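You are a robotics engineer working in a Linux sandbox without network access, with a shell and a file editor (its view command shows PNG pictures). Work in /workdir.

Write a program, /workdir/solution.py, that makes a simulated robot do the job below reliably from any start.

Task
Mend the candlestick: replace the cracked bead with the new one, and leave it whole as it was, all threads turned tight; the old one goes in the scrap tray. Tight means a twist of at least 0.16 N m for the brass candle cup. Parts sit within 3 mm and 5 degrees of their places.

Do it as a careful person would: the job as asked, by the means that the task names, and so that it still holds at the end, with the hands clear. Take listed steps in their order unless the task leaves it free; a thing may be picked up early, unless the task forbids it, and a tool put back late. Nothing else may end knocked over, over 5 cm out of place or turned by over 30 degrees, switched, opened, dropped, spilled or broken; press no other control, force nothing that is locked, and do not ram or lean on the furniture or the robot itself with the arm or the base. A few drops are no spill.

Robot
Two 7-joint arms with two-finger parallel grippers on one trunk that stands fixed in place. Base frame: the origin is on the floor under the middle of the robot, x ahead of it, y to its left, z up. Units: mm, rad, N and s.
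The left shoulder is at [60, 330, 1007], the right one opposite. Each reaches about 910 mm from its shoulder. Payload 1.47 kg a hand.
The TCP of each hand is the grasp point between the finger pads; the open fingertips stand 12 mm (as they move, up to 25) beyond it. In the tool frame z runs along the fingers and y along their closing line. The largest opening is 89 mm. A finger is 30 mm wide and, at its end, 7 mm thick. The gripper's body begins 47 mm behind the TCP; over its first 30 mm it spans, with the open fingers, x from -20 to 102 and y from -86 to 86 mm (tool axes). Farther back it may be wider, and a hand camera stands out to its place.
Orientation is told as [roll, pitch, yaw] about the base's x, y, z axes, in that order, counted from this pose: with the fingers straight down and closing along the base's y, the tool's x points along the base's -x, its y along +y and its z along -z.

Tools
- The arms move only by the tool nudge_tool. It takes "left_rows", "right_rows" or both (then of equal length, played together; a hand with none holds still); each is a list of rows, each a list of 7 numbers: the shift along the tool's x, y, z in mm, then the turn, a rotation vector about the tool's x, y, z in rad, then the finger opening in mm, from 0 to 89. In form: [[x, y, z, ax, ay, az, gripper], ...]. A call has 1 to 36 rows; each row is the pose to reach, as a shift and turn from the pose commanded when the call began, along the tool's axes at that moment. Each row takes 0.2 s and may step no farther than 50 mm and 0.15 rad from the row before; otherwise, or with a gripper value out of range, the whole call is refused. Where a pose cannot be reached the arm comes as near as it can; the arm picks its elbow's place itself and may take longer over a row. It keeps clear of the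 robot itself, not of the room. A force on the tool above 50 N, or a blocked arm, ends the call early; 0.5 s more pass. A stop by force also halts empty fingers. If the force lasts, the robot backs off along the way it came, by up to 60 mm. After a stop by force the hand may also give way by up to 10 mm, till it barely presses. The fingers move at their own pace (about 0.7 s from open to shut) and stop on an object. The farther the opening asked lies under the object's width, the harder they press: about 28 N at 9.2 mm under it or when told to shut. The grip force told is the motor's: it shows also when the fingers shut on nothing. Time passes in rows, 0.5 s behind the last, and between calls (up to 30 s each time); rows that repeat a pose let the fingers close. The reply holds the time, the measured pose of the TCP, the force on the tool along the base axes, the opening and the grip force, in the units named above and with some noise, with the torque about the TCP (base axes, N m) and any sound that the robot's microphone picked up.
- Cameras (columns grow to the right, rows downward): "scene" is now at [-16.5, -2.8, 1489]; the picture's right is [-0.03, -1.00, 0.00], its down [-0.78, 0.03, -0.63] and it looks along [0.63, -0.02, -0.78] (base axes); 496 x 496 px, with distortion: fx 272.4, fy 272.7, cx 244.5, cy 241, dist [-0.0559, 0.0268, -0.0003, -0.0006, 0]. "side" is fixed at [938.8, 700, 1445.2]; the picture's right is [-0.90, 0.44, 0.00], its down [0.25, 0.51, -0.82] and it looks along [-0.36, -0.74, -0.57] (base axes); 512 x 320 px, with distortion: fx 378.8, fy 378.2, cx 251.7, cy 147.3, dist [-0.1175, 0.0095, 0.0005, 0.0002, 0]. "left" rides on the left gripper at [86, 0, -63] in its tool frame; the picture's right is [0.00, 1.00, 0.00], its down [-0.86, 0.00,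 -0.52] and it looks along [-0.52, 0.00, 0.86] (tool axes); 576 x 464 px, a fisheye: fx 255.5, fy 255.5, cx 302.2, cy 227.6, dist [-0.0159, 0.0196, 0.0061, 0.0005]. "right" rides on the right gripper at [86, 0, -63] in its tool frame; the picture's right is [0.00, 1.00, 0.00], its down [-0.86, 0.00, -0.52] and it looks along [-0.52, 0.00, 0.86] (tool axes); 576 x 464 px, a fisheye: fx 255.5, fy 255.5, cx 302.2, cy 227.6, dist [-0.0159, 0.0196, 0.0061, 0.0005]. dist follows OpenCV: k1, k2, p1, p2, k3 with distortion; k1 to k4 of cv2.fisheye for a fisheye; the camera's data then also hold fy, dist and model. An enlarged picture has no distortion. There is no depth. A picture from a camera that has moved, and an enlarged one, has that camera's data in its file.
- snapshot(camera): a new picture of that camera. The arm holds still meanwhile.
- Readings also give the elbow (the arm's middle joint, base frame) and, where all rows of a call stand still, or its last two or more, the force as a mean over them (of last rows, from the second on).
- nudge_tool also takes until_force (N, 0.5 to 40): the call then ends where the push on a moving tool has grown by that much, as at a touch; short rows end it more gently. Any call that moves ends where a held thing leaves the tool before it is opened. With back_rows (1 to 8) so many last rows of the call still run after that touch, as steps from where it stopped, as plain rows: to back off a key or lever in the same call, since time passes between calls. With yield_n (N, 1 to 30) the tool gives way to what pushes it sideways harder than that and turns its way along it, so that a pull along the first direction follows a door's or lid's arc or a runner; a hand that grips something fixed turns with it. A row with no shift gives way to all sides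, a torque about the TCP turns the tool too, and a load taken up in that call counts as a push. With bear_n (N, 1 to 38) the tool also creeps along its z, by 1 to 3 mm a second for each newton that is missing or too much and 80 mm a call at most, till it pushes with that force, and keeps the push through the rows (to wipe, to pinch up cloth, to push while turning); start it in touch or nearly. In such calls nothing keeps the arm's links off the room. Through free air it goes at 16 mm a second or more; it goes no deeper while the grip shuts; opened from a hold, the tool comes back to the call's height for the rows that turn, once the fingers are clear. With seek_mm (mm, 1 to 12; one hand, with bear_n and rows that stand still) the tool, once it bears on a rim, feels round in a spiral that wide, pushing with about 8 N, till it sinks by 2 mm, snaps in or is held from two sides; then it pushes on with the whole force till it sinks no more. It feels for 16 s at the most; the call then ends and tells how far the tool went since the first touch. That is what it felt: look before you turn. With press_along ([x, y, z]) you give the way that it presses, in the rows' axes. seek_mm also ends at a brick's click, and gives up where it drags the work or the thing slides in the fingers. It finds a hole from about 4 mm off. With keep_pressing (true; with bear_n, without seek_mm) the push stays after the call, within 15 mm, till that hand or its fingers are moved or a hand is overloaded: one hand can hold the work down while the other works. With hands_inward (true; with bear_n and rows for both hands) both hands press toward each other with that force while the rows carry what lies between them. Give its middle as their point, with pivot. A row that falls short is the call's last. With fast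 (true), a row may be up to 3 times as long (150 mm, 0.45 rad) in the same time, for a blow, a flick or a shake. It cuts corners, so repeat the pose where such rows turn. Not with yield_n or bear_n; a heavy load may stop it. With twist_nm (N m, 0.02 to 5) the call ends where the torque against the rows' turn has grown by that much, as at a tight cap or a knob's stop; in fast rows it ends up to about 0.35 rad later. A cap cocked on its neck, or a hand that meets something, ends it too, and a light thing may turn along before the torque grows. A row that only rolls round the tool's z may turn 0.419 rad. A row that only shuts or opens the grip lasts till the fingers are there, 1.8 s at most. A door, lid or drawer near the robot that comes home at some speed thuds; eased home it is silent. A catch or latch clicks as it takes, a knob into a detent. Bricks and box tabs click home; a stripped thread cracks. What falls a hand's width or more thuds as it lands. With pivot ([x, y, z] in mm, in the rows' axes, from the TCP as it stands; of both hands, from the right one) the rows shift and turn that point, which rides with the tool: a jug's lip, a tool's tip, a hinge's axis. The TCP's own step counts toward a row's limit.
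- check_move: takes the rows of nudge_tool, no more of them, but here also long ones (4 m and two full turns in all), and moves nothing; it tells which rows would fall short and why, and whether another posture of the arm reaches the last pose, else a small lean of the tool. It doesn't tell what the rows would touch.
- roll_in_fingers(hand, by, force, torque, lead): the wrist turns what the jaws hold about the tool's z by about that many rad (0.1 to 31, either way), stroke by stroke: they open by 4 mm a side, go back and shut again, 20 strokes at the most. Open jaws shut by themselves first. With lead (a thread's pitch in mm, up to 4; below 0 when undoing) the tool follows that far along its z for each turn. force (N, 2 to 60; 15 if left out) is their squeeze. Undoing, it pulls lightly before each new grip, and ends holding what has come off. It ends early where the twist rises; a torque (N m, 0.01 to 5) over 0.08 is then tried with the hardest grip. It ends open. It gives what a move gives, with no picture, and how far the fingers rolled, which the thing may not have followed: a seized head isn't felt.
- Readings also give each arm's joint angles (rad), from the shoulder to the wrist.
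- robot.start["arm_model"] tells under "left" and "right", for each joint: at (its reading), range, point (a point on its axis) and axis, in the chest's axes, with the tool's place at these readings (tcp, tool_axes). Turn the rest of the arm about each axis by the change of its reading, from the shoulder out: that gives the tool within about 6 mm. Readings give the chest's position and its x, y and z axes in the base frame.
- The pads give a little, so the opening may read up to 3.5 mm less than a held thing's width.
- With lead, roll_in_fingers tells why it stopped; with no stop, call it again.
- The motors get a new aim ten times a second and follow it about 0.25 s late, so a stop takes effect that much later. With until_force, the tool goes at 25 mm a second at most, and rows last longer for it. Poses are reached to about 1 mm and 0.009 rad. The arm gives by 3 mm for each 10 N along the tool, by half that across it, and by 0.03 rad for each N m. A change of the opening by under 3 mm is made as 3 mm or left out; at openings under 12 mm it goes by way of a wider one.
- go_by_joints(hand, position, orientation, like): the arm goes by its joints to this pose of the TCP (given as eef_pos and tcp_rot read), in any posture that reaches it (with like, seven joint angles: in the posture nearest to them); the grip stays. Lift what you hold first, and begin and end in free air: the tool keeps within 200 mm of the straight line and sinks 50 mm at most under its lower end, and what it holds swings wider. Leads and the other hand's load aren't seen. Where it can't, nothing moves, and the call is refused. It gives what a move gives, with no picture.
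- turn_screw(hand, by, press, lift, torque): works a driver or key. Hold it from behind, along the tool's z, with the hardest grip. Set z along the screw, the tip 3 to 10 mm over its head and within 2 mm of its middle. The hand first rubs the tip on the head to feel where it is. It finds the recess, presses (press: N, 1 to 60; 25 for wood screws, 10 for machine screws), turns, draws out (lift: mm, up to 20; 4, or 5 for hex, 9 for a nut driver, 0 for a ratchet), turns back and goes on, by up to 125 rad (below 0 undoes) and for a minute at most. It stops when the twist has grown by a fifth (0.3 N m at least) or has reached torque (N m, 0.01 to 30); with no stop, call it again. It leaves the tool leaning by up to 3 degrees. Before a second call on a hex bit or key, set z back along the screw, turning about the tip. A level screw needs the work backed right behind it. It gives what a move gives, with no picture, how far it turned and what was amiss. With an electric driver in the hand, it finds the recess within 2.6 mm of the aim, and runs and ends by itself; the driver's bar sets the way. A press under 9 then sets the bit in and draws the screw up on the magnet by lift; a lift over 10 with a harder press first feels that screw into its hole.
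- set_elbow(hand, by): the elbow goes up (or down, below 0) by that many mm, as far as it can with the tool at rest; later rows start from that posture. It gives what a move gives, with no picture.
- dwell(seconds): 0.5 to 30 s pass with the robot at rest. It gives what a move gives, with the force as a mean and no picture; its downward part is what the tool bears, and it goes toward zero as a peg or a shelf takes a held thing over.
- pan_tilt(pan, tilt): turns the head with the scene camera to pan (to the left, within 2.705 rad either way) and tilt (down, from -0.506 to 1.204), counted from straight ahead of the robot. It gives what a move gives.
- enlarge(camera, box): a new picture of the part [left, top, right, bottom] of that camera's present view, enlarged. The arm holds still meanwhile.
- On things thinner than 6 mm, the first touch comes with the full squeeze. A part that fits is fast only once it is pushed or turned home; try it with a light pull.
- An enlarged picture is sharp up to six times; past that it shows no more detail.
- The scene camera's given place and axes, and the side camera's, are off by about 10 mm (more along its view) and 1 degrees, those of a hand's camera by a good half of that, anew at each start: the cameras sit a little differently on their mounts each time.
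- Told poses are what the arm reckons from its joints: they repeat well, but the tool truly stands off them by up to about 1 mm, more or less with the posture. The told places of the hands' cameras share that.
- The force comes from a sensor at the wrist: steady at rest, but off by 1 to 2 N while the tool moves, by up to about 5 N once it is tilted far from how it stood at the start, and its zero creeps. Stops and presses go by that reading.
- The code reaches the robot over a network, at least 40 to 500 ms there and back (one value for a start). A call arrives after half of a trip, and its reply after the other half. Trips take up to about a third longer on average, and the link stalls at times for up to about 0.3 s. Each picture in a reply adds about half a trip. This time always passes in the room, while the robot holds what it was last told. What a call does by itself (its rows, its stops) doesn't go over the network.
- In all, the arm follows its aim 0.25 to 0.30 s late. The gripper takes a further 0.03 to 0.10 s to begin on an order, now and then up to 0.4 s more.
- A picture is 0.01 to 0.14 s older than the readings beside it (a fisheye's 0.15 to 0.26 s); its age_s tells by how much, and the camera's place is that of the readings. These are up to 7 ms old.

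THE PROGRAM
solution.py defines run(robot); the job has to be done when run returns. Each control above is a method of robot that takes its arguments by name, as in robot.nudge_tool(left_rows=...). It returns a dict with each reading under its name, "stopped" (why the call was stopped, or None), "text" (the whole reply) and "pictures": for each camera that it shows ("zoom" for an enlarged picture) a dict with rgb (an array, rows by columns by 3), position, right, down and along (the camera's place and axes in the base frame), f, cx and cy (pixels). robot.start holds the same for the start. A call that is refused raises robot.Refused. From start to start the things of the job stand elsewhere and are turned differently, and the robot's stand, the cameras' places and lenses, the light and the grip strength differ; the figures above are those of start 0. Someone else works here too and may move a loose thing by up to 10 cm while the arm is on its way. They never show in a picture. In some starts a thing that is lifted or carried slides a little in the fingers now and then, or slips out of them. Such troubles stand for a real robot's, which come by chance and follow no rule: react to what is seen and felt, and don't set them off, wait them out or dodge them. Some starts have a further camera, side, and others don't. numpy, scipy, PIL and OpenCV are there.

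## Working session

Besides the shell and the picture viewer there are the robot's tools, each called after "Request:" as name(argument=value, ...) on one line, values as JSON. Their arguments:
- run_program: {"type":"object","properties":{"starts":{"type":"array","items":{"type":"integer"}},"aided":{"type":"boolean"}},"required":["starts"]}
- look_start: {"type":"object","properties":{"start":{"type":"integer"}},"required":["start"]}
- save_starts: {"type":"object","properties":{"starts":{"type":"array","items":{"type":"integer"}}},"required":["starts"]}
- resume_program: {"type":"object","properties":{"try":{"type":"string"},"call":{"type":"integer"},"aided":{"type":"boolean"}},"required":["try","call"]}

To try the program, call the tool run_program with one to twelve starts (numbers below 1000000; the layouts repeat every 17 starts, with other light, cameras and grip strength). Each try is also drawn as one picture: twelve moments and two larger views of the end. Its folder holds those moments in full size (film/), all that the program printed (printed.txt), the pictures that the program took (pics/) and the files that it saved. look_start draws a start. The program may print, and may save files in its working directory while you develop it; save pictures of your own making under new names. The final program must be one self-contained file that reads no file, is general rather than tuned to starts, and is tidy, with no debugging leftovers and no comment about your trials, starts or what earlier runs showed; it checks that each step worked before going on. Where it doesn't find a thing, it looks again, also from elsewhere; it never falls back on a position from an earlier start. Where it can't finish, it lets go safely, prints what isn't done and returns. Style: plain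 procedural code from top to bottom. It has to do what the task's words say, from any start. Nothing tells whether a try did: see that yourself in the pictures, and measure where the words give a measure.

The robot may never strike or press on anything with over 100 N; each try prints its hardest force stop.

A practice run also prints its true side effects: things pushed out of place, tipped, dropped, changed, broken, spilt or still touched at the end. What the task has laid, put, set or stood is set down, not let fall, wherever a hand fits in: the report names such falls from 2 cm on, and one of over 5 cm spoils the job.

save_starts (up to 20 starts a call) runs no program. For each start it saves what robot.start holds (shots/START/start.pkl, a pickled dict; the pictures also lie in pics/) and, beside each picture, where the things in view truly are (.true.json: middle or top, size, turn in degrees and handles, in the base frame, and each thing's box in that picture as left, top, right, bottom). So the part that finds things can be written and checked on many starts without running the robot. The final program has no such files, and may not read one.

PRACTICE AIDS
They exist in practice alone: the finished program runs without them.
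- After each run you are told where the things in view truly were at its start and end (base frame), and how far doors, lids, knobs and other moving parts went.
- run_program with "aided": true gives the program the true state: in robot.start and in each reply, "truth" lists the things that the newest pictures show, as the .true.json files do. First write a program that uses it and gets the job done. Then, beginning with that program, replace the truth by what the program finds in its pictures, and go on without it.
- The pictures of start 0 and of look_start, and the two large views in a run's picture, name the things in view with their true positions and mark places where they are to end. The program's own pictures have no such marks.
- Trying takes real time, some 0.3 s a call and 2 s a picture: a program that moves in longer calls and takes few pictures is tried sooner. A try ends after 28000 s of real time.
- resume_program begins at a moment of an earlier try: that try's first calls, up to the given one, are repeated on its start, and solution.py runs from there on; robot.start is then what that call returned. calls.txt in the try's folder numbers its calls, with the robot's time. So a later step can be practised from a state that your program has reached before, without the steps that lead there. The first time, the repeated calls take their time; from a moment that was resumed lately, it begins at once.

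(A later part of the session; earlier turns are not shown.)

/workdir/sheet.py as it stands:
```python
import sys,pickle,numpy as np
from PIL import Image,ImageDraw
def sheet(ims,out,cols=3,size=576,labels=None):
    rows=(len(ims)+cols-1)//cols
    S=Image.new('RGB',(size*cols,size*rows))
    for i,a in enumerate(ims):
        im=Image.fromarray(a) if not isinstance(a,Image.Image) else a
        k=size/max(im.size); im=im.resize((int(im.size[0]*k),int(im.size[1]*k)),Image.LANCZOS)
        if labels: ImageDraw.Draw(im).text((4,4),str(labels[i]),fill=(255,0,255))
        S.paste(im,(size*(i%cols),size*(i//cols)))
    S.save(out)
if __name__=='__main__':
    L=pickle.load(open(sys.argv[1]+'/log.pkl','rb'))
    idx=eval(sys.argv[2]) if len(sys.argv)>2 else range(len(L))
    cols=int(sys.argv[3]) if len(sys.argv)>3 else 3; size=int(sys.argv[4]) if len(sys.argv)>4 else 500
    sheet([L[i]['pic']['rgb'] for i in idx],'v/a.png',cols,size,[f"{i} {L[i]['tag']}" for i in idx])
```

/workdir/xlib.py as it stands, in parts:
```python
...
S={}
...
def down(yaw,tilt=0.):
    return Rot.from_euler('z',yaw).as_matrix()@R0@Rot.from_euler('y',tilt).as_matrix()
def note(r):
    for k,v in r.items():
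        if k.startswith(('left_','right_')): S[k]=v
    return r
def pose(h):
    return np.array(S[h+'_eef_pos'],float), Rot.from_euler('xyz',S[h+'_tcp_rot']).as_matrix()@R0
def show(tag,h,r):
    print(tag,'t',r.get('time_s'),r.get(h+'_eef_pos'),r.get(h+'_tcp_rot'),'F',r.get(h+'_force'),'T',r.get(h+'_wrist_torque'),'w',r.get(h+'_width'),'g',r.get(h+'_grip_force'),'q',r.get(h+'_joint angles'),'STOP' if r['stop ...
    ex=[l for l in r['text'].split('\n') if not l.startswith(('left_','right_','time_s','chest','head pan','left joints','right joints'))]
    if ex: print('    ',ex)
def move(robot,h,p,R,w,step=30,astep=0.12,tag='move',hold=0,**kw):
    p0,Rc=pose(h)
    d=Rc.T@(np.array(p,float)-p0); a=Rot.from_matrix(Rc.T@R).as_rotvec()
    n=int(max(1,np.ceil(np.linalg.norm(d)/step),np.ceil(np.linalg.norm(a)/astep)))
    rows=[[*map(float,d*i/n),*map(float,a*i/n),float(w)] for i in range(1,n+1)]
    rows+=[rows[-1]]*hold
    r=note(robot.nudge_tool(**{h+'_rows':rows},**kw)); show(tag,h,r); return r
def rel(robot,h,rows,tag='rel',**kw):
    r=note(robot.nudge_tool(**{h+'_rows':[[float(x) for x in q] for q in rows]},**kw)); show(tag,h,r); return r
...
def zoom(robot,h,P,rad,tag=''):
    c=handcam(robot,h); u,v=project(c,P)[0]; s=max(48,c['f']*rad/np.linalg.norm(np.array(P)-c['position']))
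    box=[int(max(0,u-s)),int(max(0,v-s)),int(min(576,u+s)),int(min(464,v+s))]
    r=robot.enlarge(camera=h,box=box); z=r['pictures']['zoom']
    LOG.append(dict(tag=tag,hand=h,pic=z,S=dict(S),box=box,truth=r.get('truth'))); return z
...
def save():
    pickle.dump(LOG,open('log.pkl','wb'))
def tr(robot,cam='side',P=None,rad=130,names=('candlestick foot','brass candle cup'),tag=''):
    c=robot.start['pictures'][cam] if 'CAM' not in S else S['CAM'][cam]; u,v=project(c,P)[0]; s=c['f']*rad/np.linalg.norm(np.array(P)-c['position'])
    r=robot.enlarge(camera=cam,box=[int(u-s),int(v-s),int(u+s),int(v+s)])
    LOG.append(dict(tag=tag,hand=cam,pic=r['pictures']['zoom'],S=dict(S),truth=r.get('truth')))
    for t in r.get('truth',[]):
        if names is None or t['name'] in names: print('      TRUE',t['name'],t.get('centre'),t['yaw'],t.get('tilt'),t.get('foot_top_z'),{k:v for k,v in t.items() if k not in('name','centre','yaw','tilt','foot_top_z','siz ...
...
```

View /workdir/v/a.png

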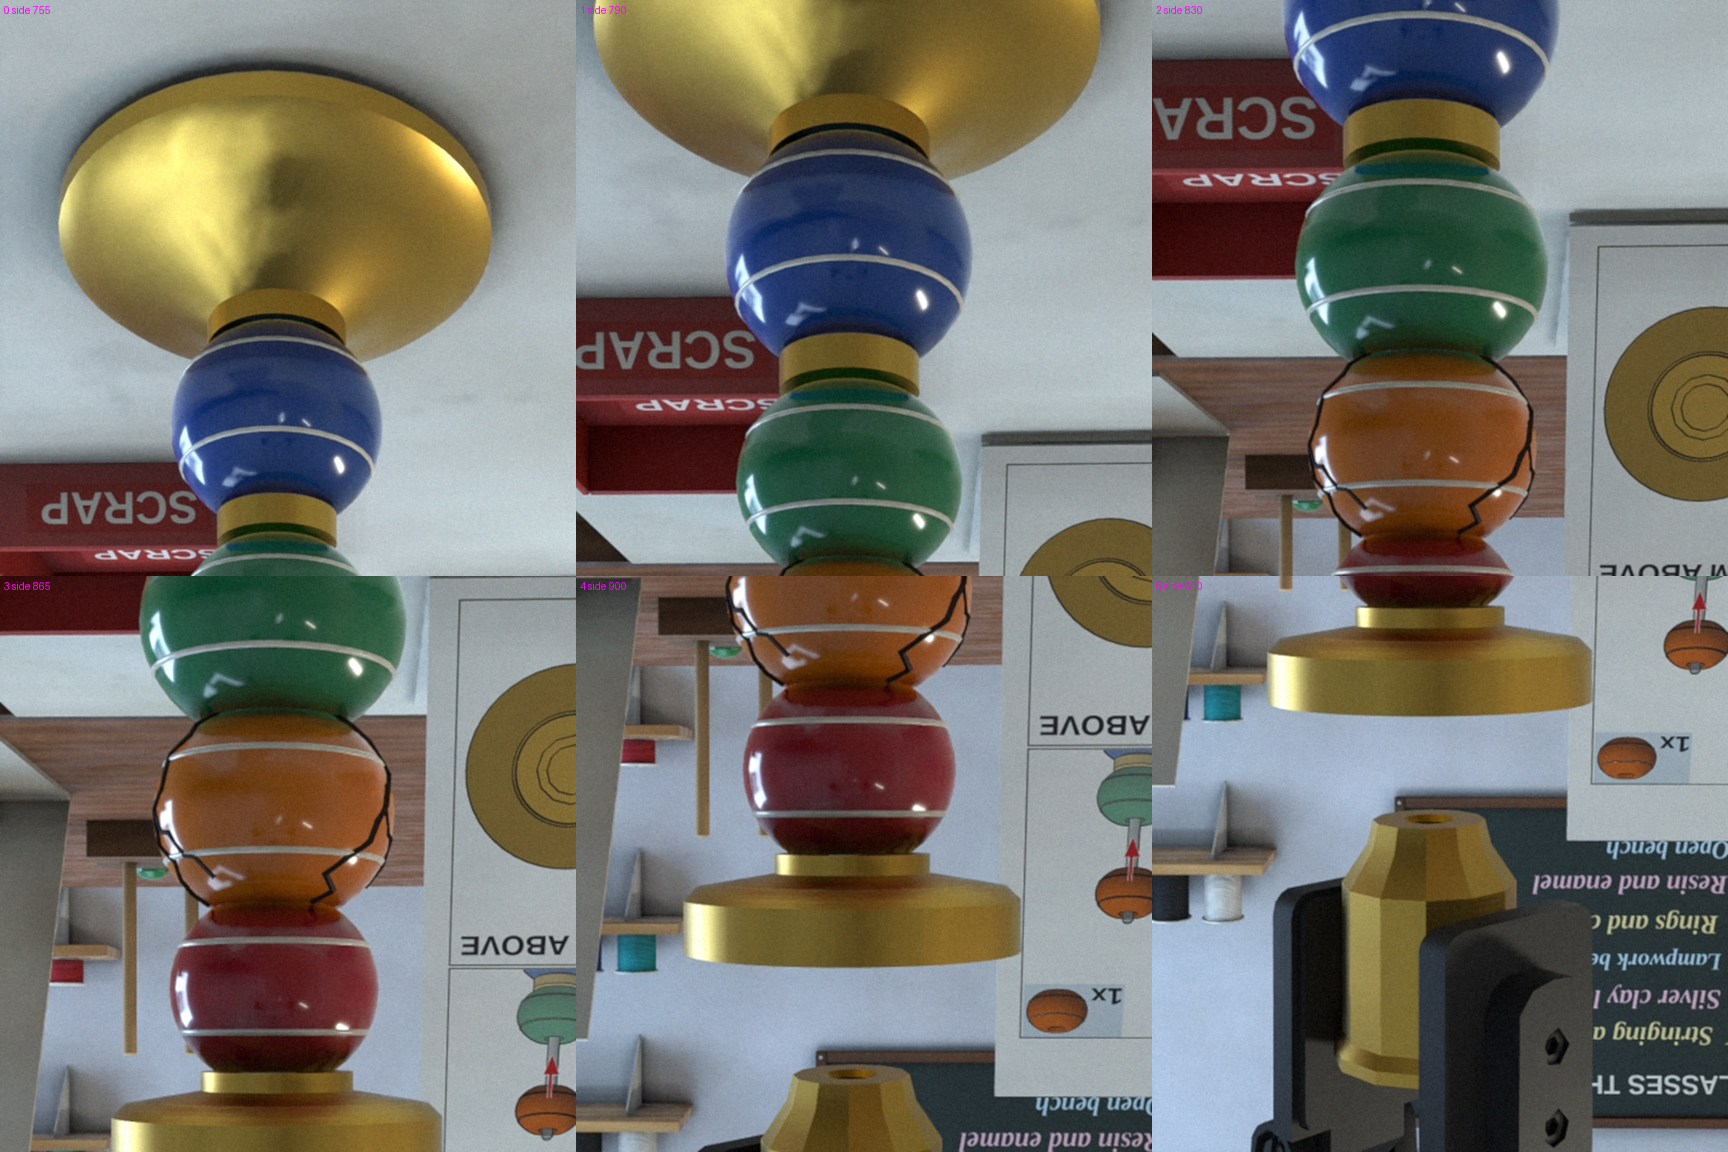

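```bash
cd /workdir; python3 - <<'E'
import pickle
from sheet import sheet
L=pickle.load(open('runs/009_start0/log.pkl','rb'))
idx=[i for i,l in enumerate(L) if i>5 and l['hand']!='scene']
print([(i,L[i]['hand'],L[i]['tag']) for i in idx])
sheet([L[i]['pic']['rgb'] for i in idx],'v/a.png',6,320,[f"{i} {L[i]['tag']}" for i in idx])
E
```

```text
[(6, 'right', 'laid'), (8, 'right', 'pan on rod'), (9, 'right', 'pan gripped'), (10, 'left', 'pan gripped'), (11, 'right', 'pan lifted'), (12, 'left', 'pan lifted'), (13, 'right', 'laid'), (15, 'right', 'red on rod'), (16, 'right', 'red gripped'), (17, 'left', 'red gripped'), (18, 'right', 'red lifted'), (19, 'left', 'red lifted'), (20, 'right', 'laid'), (22, 'right', 'cracked on rod'), (23, 'right', 'cracked gripped'), (24, 'left', 'cracked gripped'), (25, 'right', 'cracked lifted'), (26, 'left', 'cracked lifted'), (27, 'right', 'laid'), (29, 'right', 'bare'), (30, 'left', 'bare')]
```

View /workdir/v/a.png

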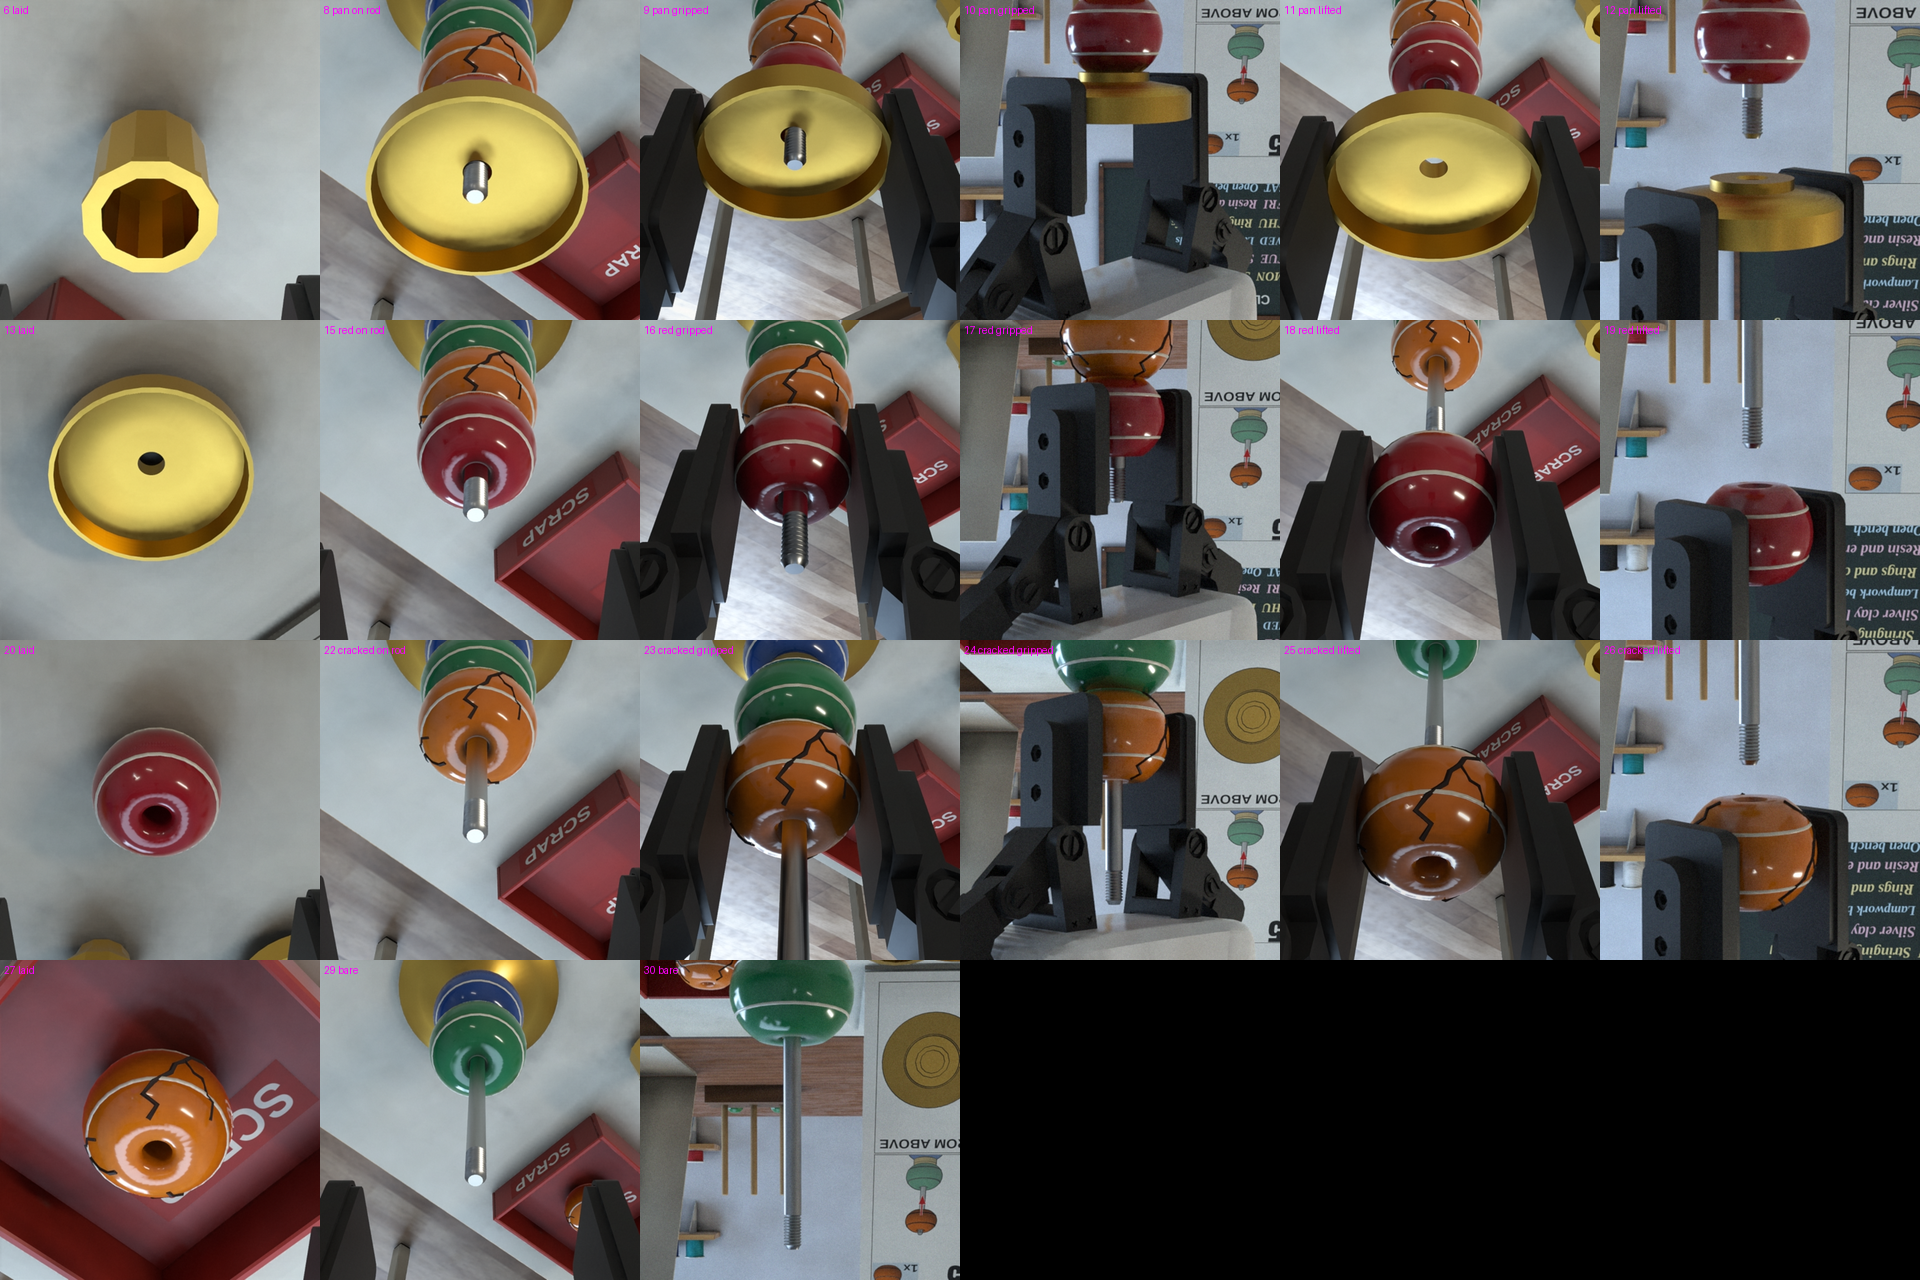

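```bash
cd /workdir; tail -1 runs/009_start0/calls.txt; cat > e6.py <<'E'
def cams(robot,w):
    note(robot.start); S['CAM']={}
    for cam in ('side','right','scene','left'):
        r=robot.snapshot(camera=cam); S['CAM'][cam]={k:v for k,v in r['pictures'][cam].items() if k!='rgb'}
    rel(robot,'right',[[0,0,0,0,0,0,w]],'hello')
def run(robot):
    cams(robot,50)
    h='right'; R=down(-1.6)
    rod=np.array([514.7,18.7,911.])
    def put(name,spot,zt,bot,w,off):
        move(robot,h,[*rod[:2],975],R,w)
        move(robot,h,[*spot[:2],900],R,w)
        move(robot,h,[*spot[:2],spot[2]+zt-bot+15],R,w)
        move(robot,h,[*spot[:2],spot[2]+zt-bot],R,w,step=5)
        rel(robot,h,[[0,0,0,0,0,0,0]],'grip')
        move(robot,h,[*spot[:2],900],R,0)
        mid=(np.array(spot[:2])+rod[:2])/2
        move(robot,h,[*mid,975],R,0)
        tgt=rod[:2]+off
        move(robot,h,[*tgt,975],R,0)
        move(robot,h,[*tgt,zt+911-bot+4],R,0,step=5,tag='hover')
        zoom(robot,h,pose(h)[0]-[0,0,25],40,name+' hover')
        zoom(robot,'left',rod,30,name+' hover')
        move(robot,h,[*tgt,zt+911-bot-10],R,0,step=1.5,until_force=3,tag='enter')
        zoom(robot,'left',rod,30,name+' in')
        if name!='cup':
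            move(robot,h,[*tgt,zt-4],R,0,step=3,until_force=3,tag='seat')
            rel(robot,h,[[0,0,0,0,0,0,w]],'open')
            move(robot,h,[*rod[:2],960],R,w)
        tr(robot,'side',rod-[0,0,60],120,('brass candle cup','brass drip pan','red glass bead','cracked bead','candlestick foot'))
    put('cracked',np.array([591.1,-138.9,744.]),868,840,54,[1.5,0])
    put('red',np.array([640.5,50.4,740.]),897,869,50,[0,1.5])
    put('pan',np.array([689.3,-30.3,740.]),919,895,70,[1.0,0])
    put('cup',np.array([619.8,-20.6,740.]),938,901,45,[0,0])
    save()
E
cat xlib.py e6.py > solution.py
```

```text
204 389.1 s enlarge
```

Request:
resume_program(try="009_start0", call=204, aided=true)

```text
start 0: the program ran to its end; ended at 475 s after 70 calls; force stops 0; side effects: cs cup is still touched; picture: runs/010_start0/film.png
truly, at the start (base frame, mm): candlestick foot middle [513.0, 20.0, 825.0], turned 160.0 degrees; blue glass bead middle [513.0, 20.0, 783.0], turned 160.0 degrees; brass spacer middle [513.0, 20.0, 804.0], turned 160.0 degrees; green glass bead middle [513.0, 20.0, 824.0], turned 160.0 degrees; new bead middle [784.0, 175.0, 759.0], turned -131.0 degrees; red glass bead middle [513.0, 20.0, 882.0], turned 160.0 degrees; brass drip pan middle [513.0, 20.0, 902.0], turned 160.0 degrees; brass candle cup middle [513.0, 20.0, 920.0], turned 160.0 degrees; cracked bead middle [513.0, 20.0, 854.0], turned 160.0 degrees; scrap tray top [590.0, -138.0, 744.0], turned -135.0 degrees
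truly, at the end (base frame, mm): candlestick foot middle [515.0, 19.0, 825.0], turned 164.0 degrees; blue glass bead middle [516.0, 19.0, 783.0], turned 164.0 degrees; brass spacer middle [516.0, 19.0, 804.0], turned 164.0 degrees; green glass bead middle [516.0, 19.0, 824.0], turned 164.0 degrees; new bead middle [784.0, 175.0, 759.0], turned -131.0 degrees; red glass bead middle [515.0, 19.0, 882.0], turned 140.0 degrees; brass drip pan middle [515.0, 19.0, 902.0], turned 163.0 degrees; brass candle cup middle [515.0, 19.0, 924.0], turned -77.0 degrees; cracked bead middle [516.0, 19.0, 854.0], turned 149.0 degrees; scrap tray top [590.0, -138.0, 744.0], turned -135.0 degrees; scrap tray middle [590.0, -138.0, 754.0], turned -135.0 degrees; repair tray middle [726.0, 193.0, 746.0], turned -131.0 degrees; leaflet middle [922.0, -36.0, 873.0], turned -134.0 degrees
59.0] -77.0 0 [740.0, 778.0] {}
      TRUE cracked bead [516.0, 19.0, 854.0] 149.0 0 [840.0, 869.0] {}
move t 458.6 [515.6, 18.4, 974.5] [-0.002, 0.001, -1.601] F [-0.2, 0.2, 0.3] T [-0.02, -0.03, 0.02] w 44.4 g 0.1 q [0.579, 0.349, 0.087, 1.567, -0.028, 1.227, -0.871]   []
move t 460.6 [620.1, -20.9, 899.3] [-0.004, 0.001, -1.601] F [-0.1, 0.0, -0.1] T [0.01, 0.0, 0.01] w 44.4 g 0.3 q [0.466, 0.649, 0.052, 1.325, -0.031, 1.173, -1.021]   []
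move t 462.2 [619.2, -20.5, 792.9] [0.002, 0.0, -1.601] F [0.0, -0.1, 0.0] T [0.03, 0.0, 0.02] w 44.4 g 0.1 q [0.464, 0.77, 0.056, 1.44, -0.049, 0.932, -1.009]   []
move t 463.8 [620.4, -20.8, 777.1] [0.002, 0.0, -1.601] F [0.1, 0.1, 0.2] T [0.0, 0.03, 0.02] w 44.4 g 0.0 q [0.464, 0.798, 0.056, 1.438, -0.052, 0.906, -1.007]   []
grip t 465.1 [620.2, -20.9, 776.8] [0.002, 0.0, -1.601] F [-0.2, 0.0, 0.3] T [0.02, 0.01, 0.02] w 27.6 g 28.2 q [0.464, 0.798, 0.056, 1.44, -0.052, 0.904, -1.007]   []
move t 466.8 [619.0, -20.5, 900.0] [0.0, -0.002, -1.601] F [-0.1, 0.1, -1.3] T [0.0, -0.01, 0.01] w 27.6 g 27.2 q [0.456, 0.644, 0.073, 1.333, -0.049, 1.168, -1.009]   []
move t 468.3 [567.8, -0.7, 974.4] [0.002, -0.002, -1.601] F [0.0, 0.0, -1.1] T [0.02, 0.01, 0.02] w 27.6 g 28.1 q [0.501, 0.469, 0.099, 1.393, -0.049, 1.281, -0.937]   []
move t 469.6 [514.7, 18.5, 975.8] [-0.005, 0.0, -1.599] F [-0.1, 0.2, -0.7] T [-0.01, -0.01, 0.02] w 27.6 g 27.5 q [0.545, 0.351, 0.131, 1.564, -0.044, 1.234, -0.862]   []
hover t 471.4 [515.1, 18.8, 951.7] [0.004, 0.0, -1.599] F [0.2, -0.5, -0.3] T [0.08, 0.04, 0.02] w 27.6 g 27.5 q [0.545, 0.36, 0.131, 1.621, -0.052, 1.161, -0.855]   []
enter t 474.3 [515.0, 18.5, 941.7] [0.002, 0.0, -1.599] F [0.7, 0.9, 0.0] T [-0.06, 0.06, 0.01] w 27.6 g 28.0 q [0.545, 0.367, 0.131, 1.641, -0.052, 1.136, -0.855] STOP stopped in row 9 (right hand): the force on the tool changed by as much as was asked; the commanded pose now lies on the row's line, as far along as the tool got []
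     ["stopped in row 9 (right hand): the force on the tool changed by as much as was asked; the commanded pose now lies on the row's line, as far along as the tool got"]
      TRUE candlestick foot [515.0, 19.0, 825.0] 164.0 0 [740.0, 911.0] {}
      TRUE red glass bead [515.0, 19.0, 882.0] 140.0 0 [869.0, 895.0] {}
      TRUE brass drip pan [515.0, 19.0, 902.0] 163.0 0 [895.0, 910.0] {}
      TRUE brass candle cup [515.0, 19.0, 924.0] -77.0 0 [905.0, 943.0] {}
      TRUE cracked bead [516.0, 19.0, 854.0] 149.0 0 [840.0, 869.0] {}
```

```bash
cd /workdir; d=$(ls -d runs/* | tail -1); cat $d/printed.txt | sed 's/ q \[[^]]*\]//' | cut -c1-160 | grep -v "^left_" | grep -v "^move.*  \[\]" | grep -v '^ *\["stopped'; python3 sheet.py $d "range(len(L))" 4 400; tail -1 $d/calls.txt
```

```text
hello t 391.2 [514.3, 19.1, 949.9] [0.0, 0.0, -1.597] F [0.2, -0.2, 0.4] T [0.04, 0.04, 0.01] w 49.5 g 0.0   []
grip t 399.7 [591.1, -139.2, 772.2] [0.003, -0.002, -1.606] F [-0.1, 0.2, 0.5] T [-0.02, -0.02, 0.01] w 36.3 g 27.6   []
hover t 406.8 [516.2, 18.9, 942.5] [-0.002, 0.0, -1.599] F [-0.2, 0.3, -0.4] T [-0.04, -0.03, 0.02] w 36.3 g 27.5   []
enter t 409.4 [516.2, 18.9, 936.6] [-0.002, 0.0, -1.599] F [-0.5, -0.1, 0.3] T [-0.06, 0.03, 0.01] w 36.3 g 27.9 STOP stopped in row 7 (right hand): the force o
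seat t 410.8 [516.5, 19.1, 936.8] [0.0, 0.002, -1.599] F [0.1, 0.2, -0.7] T [-0.01, 0.02, 0.01] w 36.3 g 27.4 STOP stopped in row 2 (right hand): the force on t
open t 411.9 [516.4, 19.1, 936.7] [0.0, 0.0, -1.599] F [0.2, 0.2, -0.1] T [-0.01, 0.03, 0.01] w 54.3 g 0.1   []
      TRUE candlestick foot [515.0, 19.0, 825.0] 164.0 0 [740.0, 911.0] {}
      TRUE red glass bead [641.0, 52.0, 753.0] 163.0 0 [740.0, 766.0] {}
      TRUE brass drip pan [690.0, -30.0, 748.0] 165.0 0 [740.0, 755.0] {}
      TRUE brass candle cup [620.0, -20.0, 759.0] -77.0 0 [740.0, 778.0] {}
      TRUE cracked bead [515.0, 19.0, 854.0] 149.0 0 [840.0, 869.0] {}
grip t 420.9 [640.3, 50.2, 767.7] [-0.004, 0.002, -1.6] F [0.1, 0.1, 0.0] T [0.0, 0.03, 0.02] w 31.5 g 27.5   []
hover t 428.0 [514.7, 20.3, 942.9] [-0.002, -0.002, -1.599] F [0.0, -0.2, -0.1] T [0.04, 0.0, 0.02] w 31.5 g 27.6   []
enter t 430.7 [515.0, 19.9, 937.4] [0.0, -0.002, -1.599] F [-0.3, -0.9, 0.5] T [0.0, 0.0, 0.01] w 31.5 g 27.9 STOP stopped in row 7 (right hand): the force on t
seat t 432.1 [515.6, 19.5, 936.5] [-0.002, -0.004, -1.599] F [-0.6, -2.5, 1.3] T [-0.09, 0.08, 0.01] w 31.5 g 28.5 STOP stopped in row 3 (right hand): the force
open t 433.2 [515.5, 20.5, 937.0] [0.002, 0.0, -1.599] F [-0.1, 0.1, -0.1] T [-0.01, -0.01, 0.01] w 49.5 g 0.0   []
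      TRUE candlestick foot [515.0, 19.0, 825.0] 164.0 0 [740.0, 911.0] {}
      TRUE red glass bead [515.0, 19.0, 882.0] 140.0 0 [869.0, 895.0] {}
      TRUE brass drip pan [690.0, -30.0, 748.0] 165.0 0 [740.0, 755.0] {}
      TRUE brass candle cup [620.0, -20.0, 759.0] -77.0 0 [740.0, 778.0] {}
      TRUE cracked bead [516.0, 19.0, 854.0] 149.0 0 [840.0, 869.0] {}
grip t 442.4 [688.9, -30.4, 763.8] [0.002, -0.007, -1.606] F [0.4, 0.1, 0.1] T [-0.01, 0.08, 0.01] w 50.4 g 28.0   []
hover t 449.8 [515.8, 19.2, 939.0] [0.0, -0.003, -1.6] F [0.3, 0.1, -0.5] T [0.0, 0.06, 0.02] w 50.4 g 28.3   []
enter t 453.0 [516.0, 18.5, 925.5] [0.0, 0.006, -1.6] F [0.0, 0.1, -0.5] T [0.0, 0.0, 0.02] w 50.4 g 28.5   []
seat t 454.6 [515.5, 18.0, 922.0] [0.0, 0.004, -1.6] F [0.5, 0.3, -0.1] T [-0.03, 0.08, 0.02] w 50.4 g 27.4 STOP stopped in row 3 (right hand): the force on the
open t 455.7 [515.6, 18.1, 922.3] [0.0, 0.006, -1.6] F [0.5, 0.3, 0.5] T [-0.03, 0.09, 0.02] w 69.6 g 0.0   []
      TRUE candlestick foot [515.0, 19.0, 825.0] 164.0 0 [740.0, 911.0] {}
      TRUE red glass bead [515.0, 19.0, 882.0] 140.0 0 [869.0, 895.0] {}
      TRUE brass drip pan [516.0, 20.0, 902.0] 163.0 0 [895.0, 910.0] {}
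      TRUE brass candle cup [620.0, -20.0, 759.0] -77.0 0 [740.0, 778.0] {}
      TRUE cracked bead [516.0, 19.0, 854.0] 149.0 0 [840.0, 869.0] {}
grip t 465.1 [620.2, -20.9, 776.8] [0.002, 0.0, -1.601] F [-0.2, 0.0, 0.3] T [0.02, 0.01, 0.02] w 27.6 g 28.2   []
hover t 471.4 [515.1, 18.8, 951.7] [0.004, 0.0, -1.599] F [0.2, -0.5, -0.3] T [0.08, 0.04, 0.02] w 27.6 g 27.5   []
enter t 474.3 [515.0, 18.5, 941.7] [0.002, 0.0, -1.599] F [0.7, 0.9, 0.0] T [-0.06, 0.06, 0.01] w 27.6 g 28.0 STOP stopped in row 9 (right hand): the force on t
      TRUE candlestick foot [515.0, 19.0, 825.0] 164.0 0 [740.0, 911.0] {}
      TRUE red glass bead [515.0, 19.0, 882.0] 140.0 0 [869.0, 895.0] {}
      TRUE brass drip pan [515.0, 19.0, 902.0] 163.0 0 [895.0, 910.0] {}
      TRUE brass candle cup [515.0, 19.0, 924.0] -77.0 0 [905.0, 943.0] {}
      TRUE cracked bead [516.0, 19.0, 854.0] 149.0 0 [840.0, 869.0] {}
274 474.8 s enlarge
```

View /workdir/v/a.png

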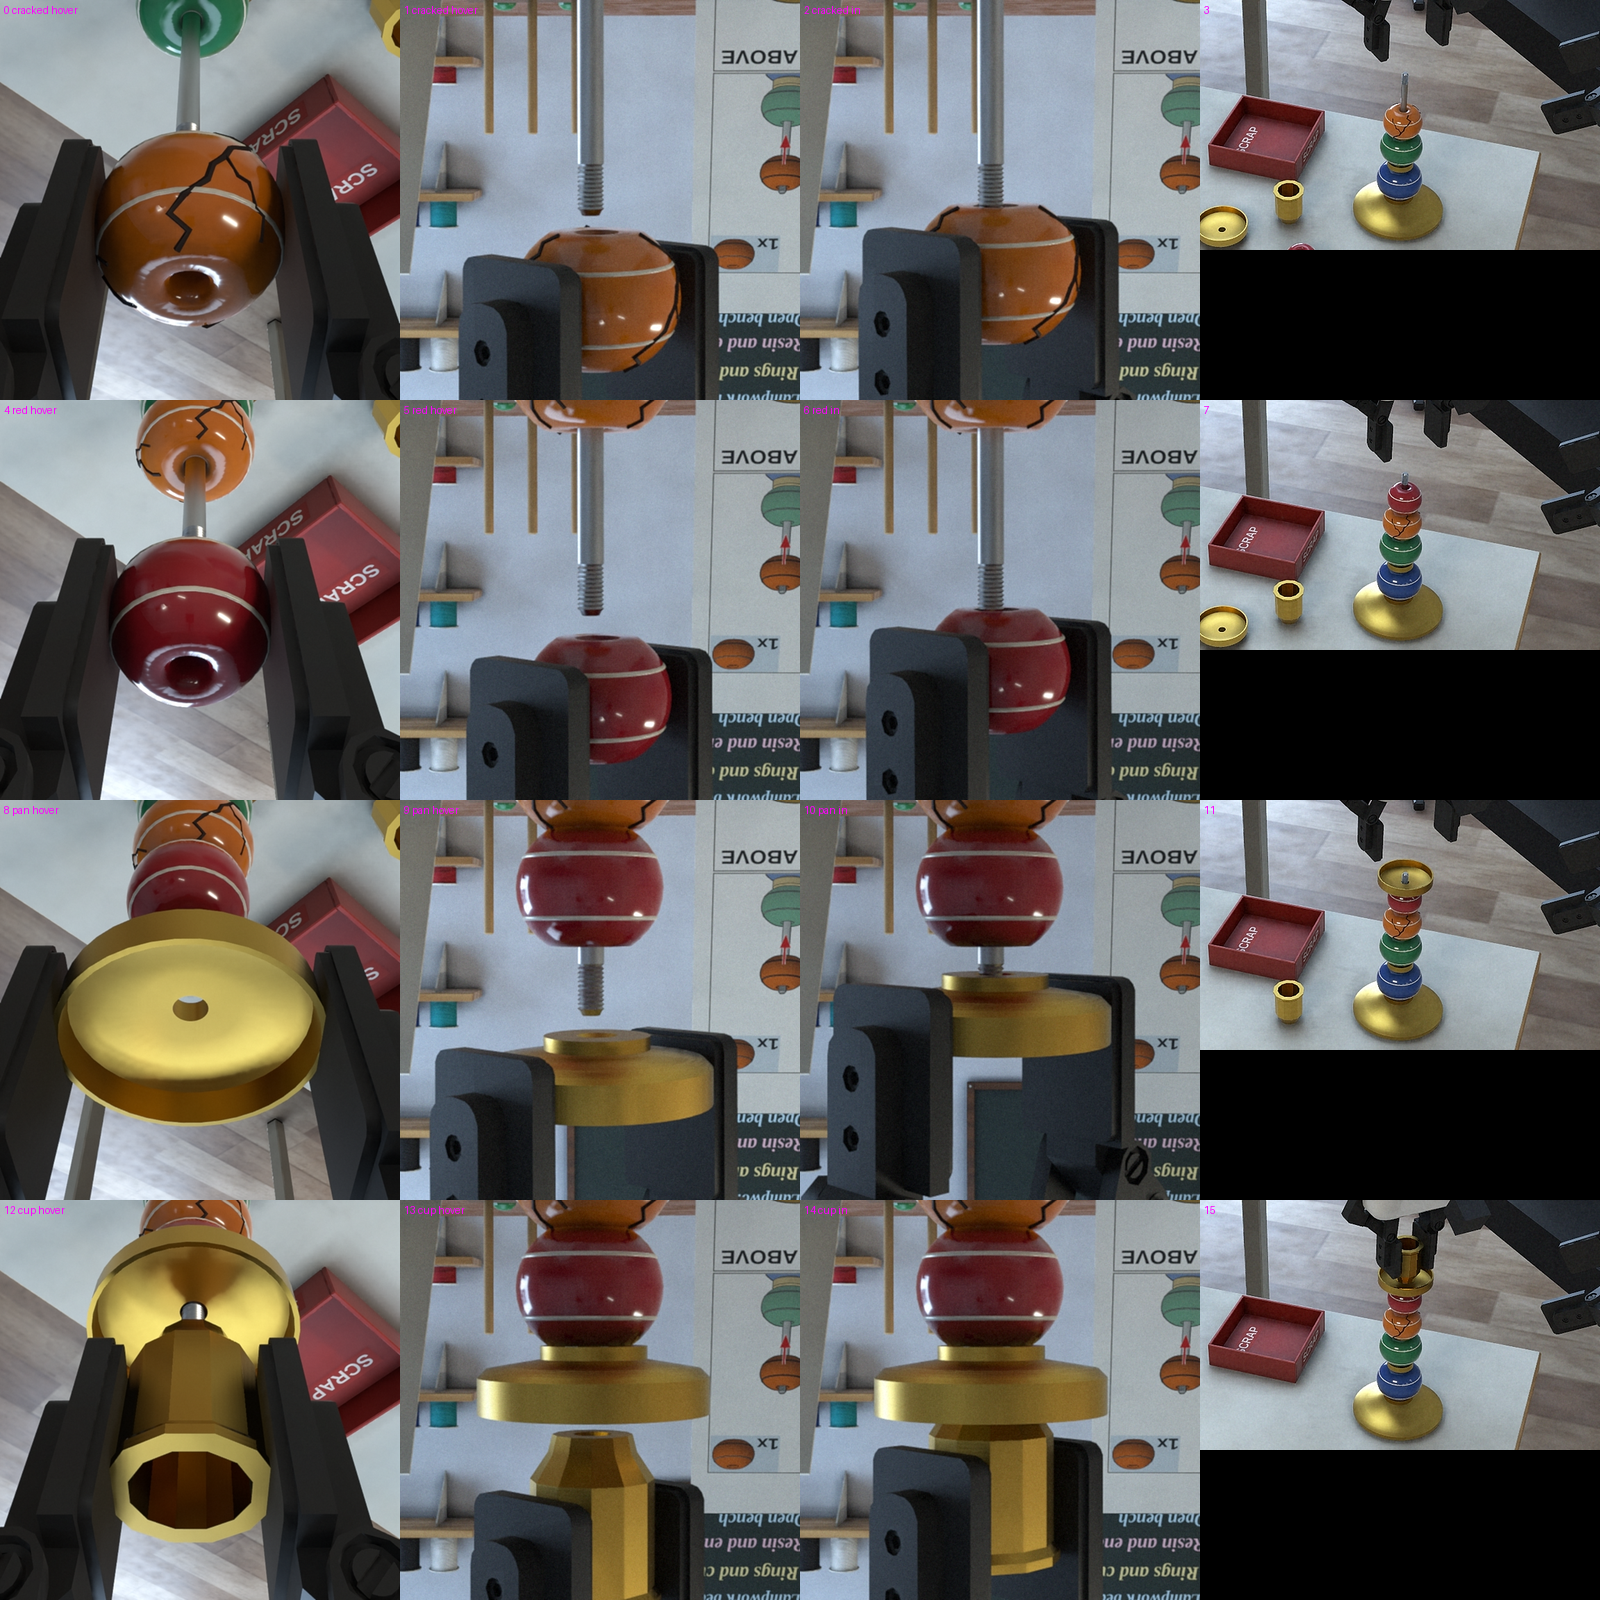

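```bash
cd /workdir; cat > e7.py <<'E'
def cams(robot,w):
    note(robot.start); S['CAM']={}
    for cam in ('side','right'):
        r=robot.snapshot(camera=cam); S['CAM'][cam]={k:v for k,v in r['pictures'][cam].items() if k!='rgb'}
    rel(robot,'right',[[0,0,0,0,0,0,w]],'hello')
def run(robot):
    cams(robot,0)
    h='right'
    rod=np.array([514.7,18.7,911.])
    for i in range(8):
        r=note(robot.roll_in_fingers(hand=h,by=6.28,force=15,lead=1.0,torque=0.06)); show('roll',h,r)
        tr(robot,'side',rod,60)
        if r['stopped']: break
    save()
E
cat xlib.py e7.py > solution.py
```

```text
(no output)
```

Request:
resume_program(try="010_start0", call=274, aided=true)

```text
start 0: the program ran to its end; ended at 596 s after 11 calls; force stops 0; side effects: none; picture: runs/011_start0/film.png
truly, at the start (base frame, mm): candlestick foot middle [513.0, 20.0, 825.0], turned 160.0 degrees; blue glass bead middle [513.0, 20.0, 783.0], turned 160.0 degrees; brass spacer middle [513.0, 20.0, 804.0], turned 160.0 degrees; green glass bead middle [513.0, 20.0, 824.0], turned 160.0 degrees; new bead middle [784.0, 175.0, 759.0], turned -131.0 degrees; red glass bead middle [513.0, 20.0, 882.0], turned 160.0 degrees; brass drip pan middle [513.0, 20.0, 902.0], turned 160.0 degrees; brass candle cup middle [513.0, 20.0, 920.0], turned 160.0 degrees; cracked bead middle [513.0, 20.0, 854.0], turned 160.0 degrees; scrap tray top [590.0, -138.0, 744.0], turned -135.0 degrees
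truly, at the end (base frame, mm): candlestick foot middle [515.0, 19.0, 825.0], turned 161.0 degrees; blue glass bead middle [515.0, 19.0, 783.0], turned 161.0 degrees; brass spacer middle [515.0, 19.0, 804.0], turned 161.0 degrees; green glass bead middle [515.0, 19.0, 824.0], turned 161.0 degrees; new bead middle [784.0, 175.0, 759.0], turned -131.0 degrees; red glass bead middle [514.0, 20.0, 882.0], turned 138.0 degrees; brass drip pan middle [515.0, 20.0, 902.0], turned 161.0 degrees; brass candle cup middle [515.0, 19.0, 920.0], turned -49.0 degrees; cracked bead middle [515.0, 19.0, 854.0], turned 146.0 degrees; scrap tray top [590.0, -138.0, 744.0], turned -135.0 degrees; scrap tray middle [590.0, -138.0, 754.0], turned -135.0 degrees; repair tray middle [726.0, 193.0, 746.0], turned -131.0 degrees; leaflet middle [922.0, -36.0, 873.0], turned -134.0 degrees
hello t 476.3 [515.1, 18.6, 941.6] [0.002, 0.002, -1.599] F [0.7, 0.8, 0.1] T [-0.04, 0.03, 0.0] w 27.6 g 28.5 q [0.545, 0.367, 0.131, 1.642, -0.052, 1.134, -0.855]   []
roll t 497.4 [515.0, 18.6, 940.8] [-0.003, 0.003, 1.545] F [0.3, -0.4, 0.2] T [0.08, 0.04, 0.02] w 42.0 g 0.0 q [0.766, 0.37, -0.133, 1.639, 0.047, 1.136, 2.22]   []
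     ['fingers rolled: 6.283', 'strokes: 3']
      TRUE candlestick foot [515.0, 19.0, 825.0] 164.0 0 [740.0, 911.0] {}
      TRUE brass candle cup [515.0, 19.0, 923.0] -77.0 0 [904.0, 942.0] {}
roll t 527.3 [515.0, 18.8, 939.7] [0.002, 0.007, 1.548] F [0.1, 0.2, 0.2] T [-0.01, 0.02, 0.02] w 42.0 g 0.0 q [0.726, 0.374, -0.084, 1.634, 0.028, 1.141, 2.229]   []
     ['fingers rolled: 6.283', 'strokes: 3']
      TRUE candlestick foot [515.0, 19.0, 825.0] 164.0 0 [740.0, 911.0] {}
      TRUE brass candle cup [515.0, 19.0, 922.0] -76.0 0 [903.0, 941.0] {}
roll t 557.3 [515.3, 19.0, 939.1] [0.005, 0.005, 1.552] F [0.2, 0.4, 0.0] T [-0.05, 0.04, 0.01] w 42.0 g 0.0 q [0.703, 0.375, -0.058, 1.63, 0.023, 1.143, 2.229]   []
     ['fingers rolled: 6.283', 'strokes: 3']
      TRUE candlestick foot [515.0, 19.0, 825.0] 164.0 0 [740.0, 911.0] {}
      TRUE brass candle cup [515.0, 19.0, 921.0] -76.0 0 [902.0, 940.0] {}
roll t 595.5 [515.8, 18.8, 938.1] [0.002, -0.007, 3.061] F [0.0, 0.9, 0.0] T [-0.11, 0.0, 0.01] w 42.0 g 0.1 q [0.517, 0.38, 0.161, 1.632, -0.061, 1.141, 0.771] STOP the twist at the wrist rose to the torque asked for []
     ['fingers rolled: 5.707', 'strokes: 4', 'stopped: the twist at the wrist rose to the torque asked for']
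      TRUE candlestick foot [515.0, 19.0, 825.0] 161.0 0 [740.0, 911.0] {}
      TRUE brass candle cup [515.0, 19.0, 920.0] -49.0 0 [901.0, 939.0] {}
```

```bash
cd /workdir; d=$(ls -d runs/* | tail -1); cat $d/printed.txt | cut -c1-300 ; tail -1 $d/calls.txt
```

```text
hello t 476.3 [515.1, 18.6, 941.6] [0.002, 0.002, -1.599] F [0.7, 0.8, 0.1] T [-0.04, 0.03, 0.0] w 27.6 g 28.5 q [0.545, 0.367, 0.131, 1.642, -0.052, 1.134, -0.855]   []
roll t 497.4 [515.0, 18.6, 940.8] [-0.003, 0.003, 1.545] F [0.3, -0.4, 0.2] T [0.08, 0.04, 0.02] w 42.0 g 0.0 q [0.766, 0.37, -0.133, 1.639, 0.047, 1.136, 2.22]   []
     ['fingers rolled: 6.283', 'strokes: 3']
      TRUE candlestick foot [515.0, 19.0, 825.0] 164.0 0 [740.0, 911.0] {}
      TRUE brass candle cup [515.0, 19.0, 923.0] -77.0 0 [904.0, 942.0] {}
roll t 527.3 [515.0, 18.8, 939.7] [0.002, 0.007, 1.548] F [0.1, 0.2, 0.2] T [-0.01, 0.02, 0.02] w 42.0 g 0.0 q [0.726, 0.374, -0.084, 1.634, 0.028, 1.141, 2.229]   []
     ['fingers rolled: 6.283', 'strokes: 3']
      TRUE candlestick foot [515.0, 19.0, 825.0] 164.0 0 [740.0, 911.0] {}
      TRUE brass candle cup [515.0, 19.0, 922.0] -76.0 0 [903.0, 941.0] {}
roll t 557.3 [515.3, 19.0, 939.1] [0.005, 0.005, 1.552] F [0.2, 0.4, 0.0] T [-0.05, 0.04, 0.01] w 42.0 g 0.0 q [0.703, 0.375, -0.058, 1.63, 0.023, 1.143, 2.229]   []
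     ['fingers rolled: 6.283', 'strokes: 3']
      TRUE candlestick foot [515.0, 19.0, 825.0] 164.0 0 [740.0, 911.0] {}
      TRUE brass candle cup [515.0, 19.0, 921.0] -76.0 0 [902.0, 940.0] {}
roll t 595.5 [515.8, 18.8, 938.1] [0.002, -0.007, 3.061] F [0.0, 0.9, 0.0] T [-0.11, 0.0, 0.01] w 42.0 g 0.1 q [0.517, 0.38, 0.161, 1.632, -0.061, 1.141, 0.771] STOP the twist at the wrist rose to the torque asked for []
     ['fingers rolled: 5.707', 'strokes: 4', 'stopped: the twist at the wrist rose to the torque asked for']
      TRUE candlestick foot [515.0, 19.0, 825.0] 161.0 0 [740.0, 911.0] {}
      TRUE brass candle cup [515.0, 19.0, 920.0] -49.0 0 [901.0, 939.0] {}
285 595.7 s enlarge
```

```bash
cd /workdir; cat > e8.py <<'E'
def cams(robot,w):
    note(robot.start); S['CAM']={}
    for cam in ('side','right'):
        r=robot.snapshot(camera=cam); S['CAM'][cam]={k:v for k,v in r['pictures'][cam].items() if k!='rgb'}
    rel(robot,'right',[[0,0,0,0,0,0,w]],'hello')
def run(robot):
    cams(robot,42)
    h='right'
    rod=np.array([515,18.8,911.])
    move(robot,h,[*rod[:2],939],down(-2.6),42)
    rel(robot,h,[[0,0,0,0,0,0,0]],'grip')
    rel(robot,h,[[0,0,0,0,0,0,0]]*8,'press',bear_n=20,keep_pressing=True)
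    for i in range(24):
        r=rel(robot,h,[[0,0,0,0,0,0.06,0]]*4,'turn',bear_n=20,keep_pressing=True)
        if i%2: tr(robot,'side',rod,60)
    print(r['text'])
    save()
E
cat xlib.py e8.py > solution.py
```

```text
(no output)
```

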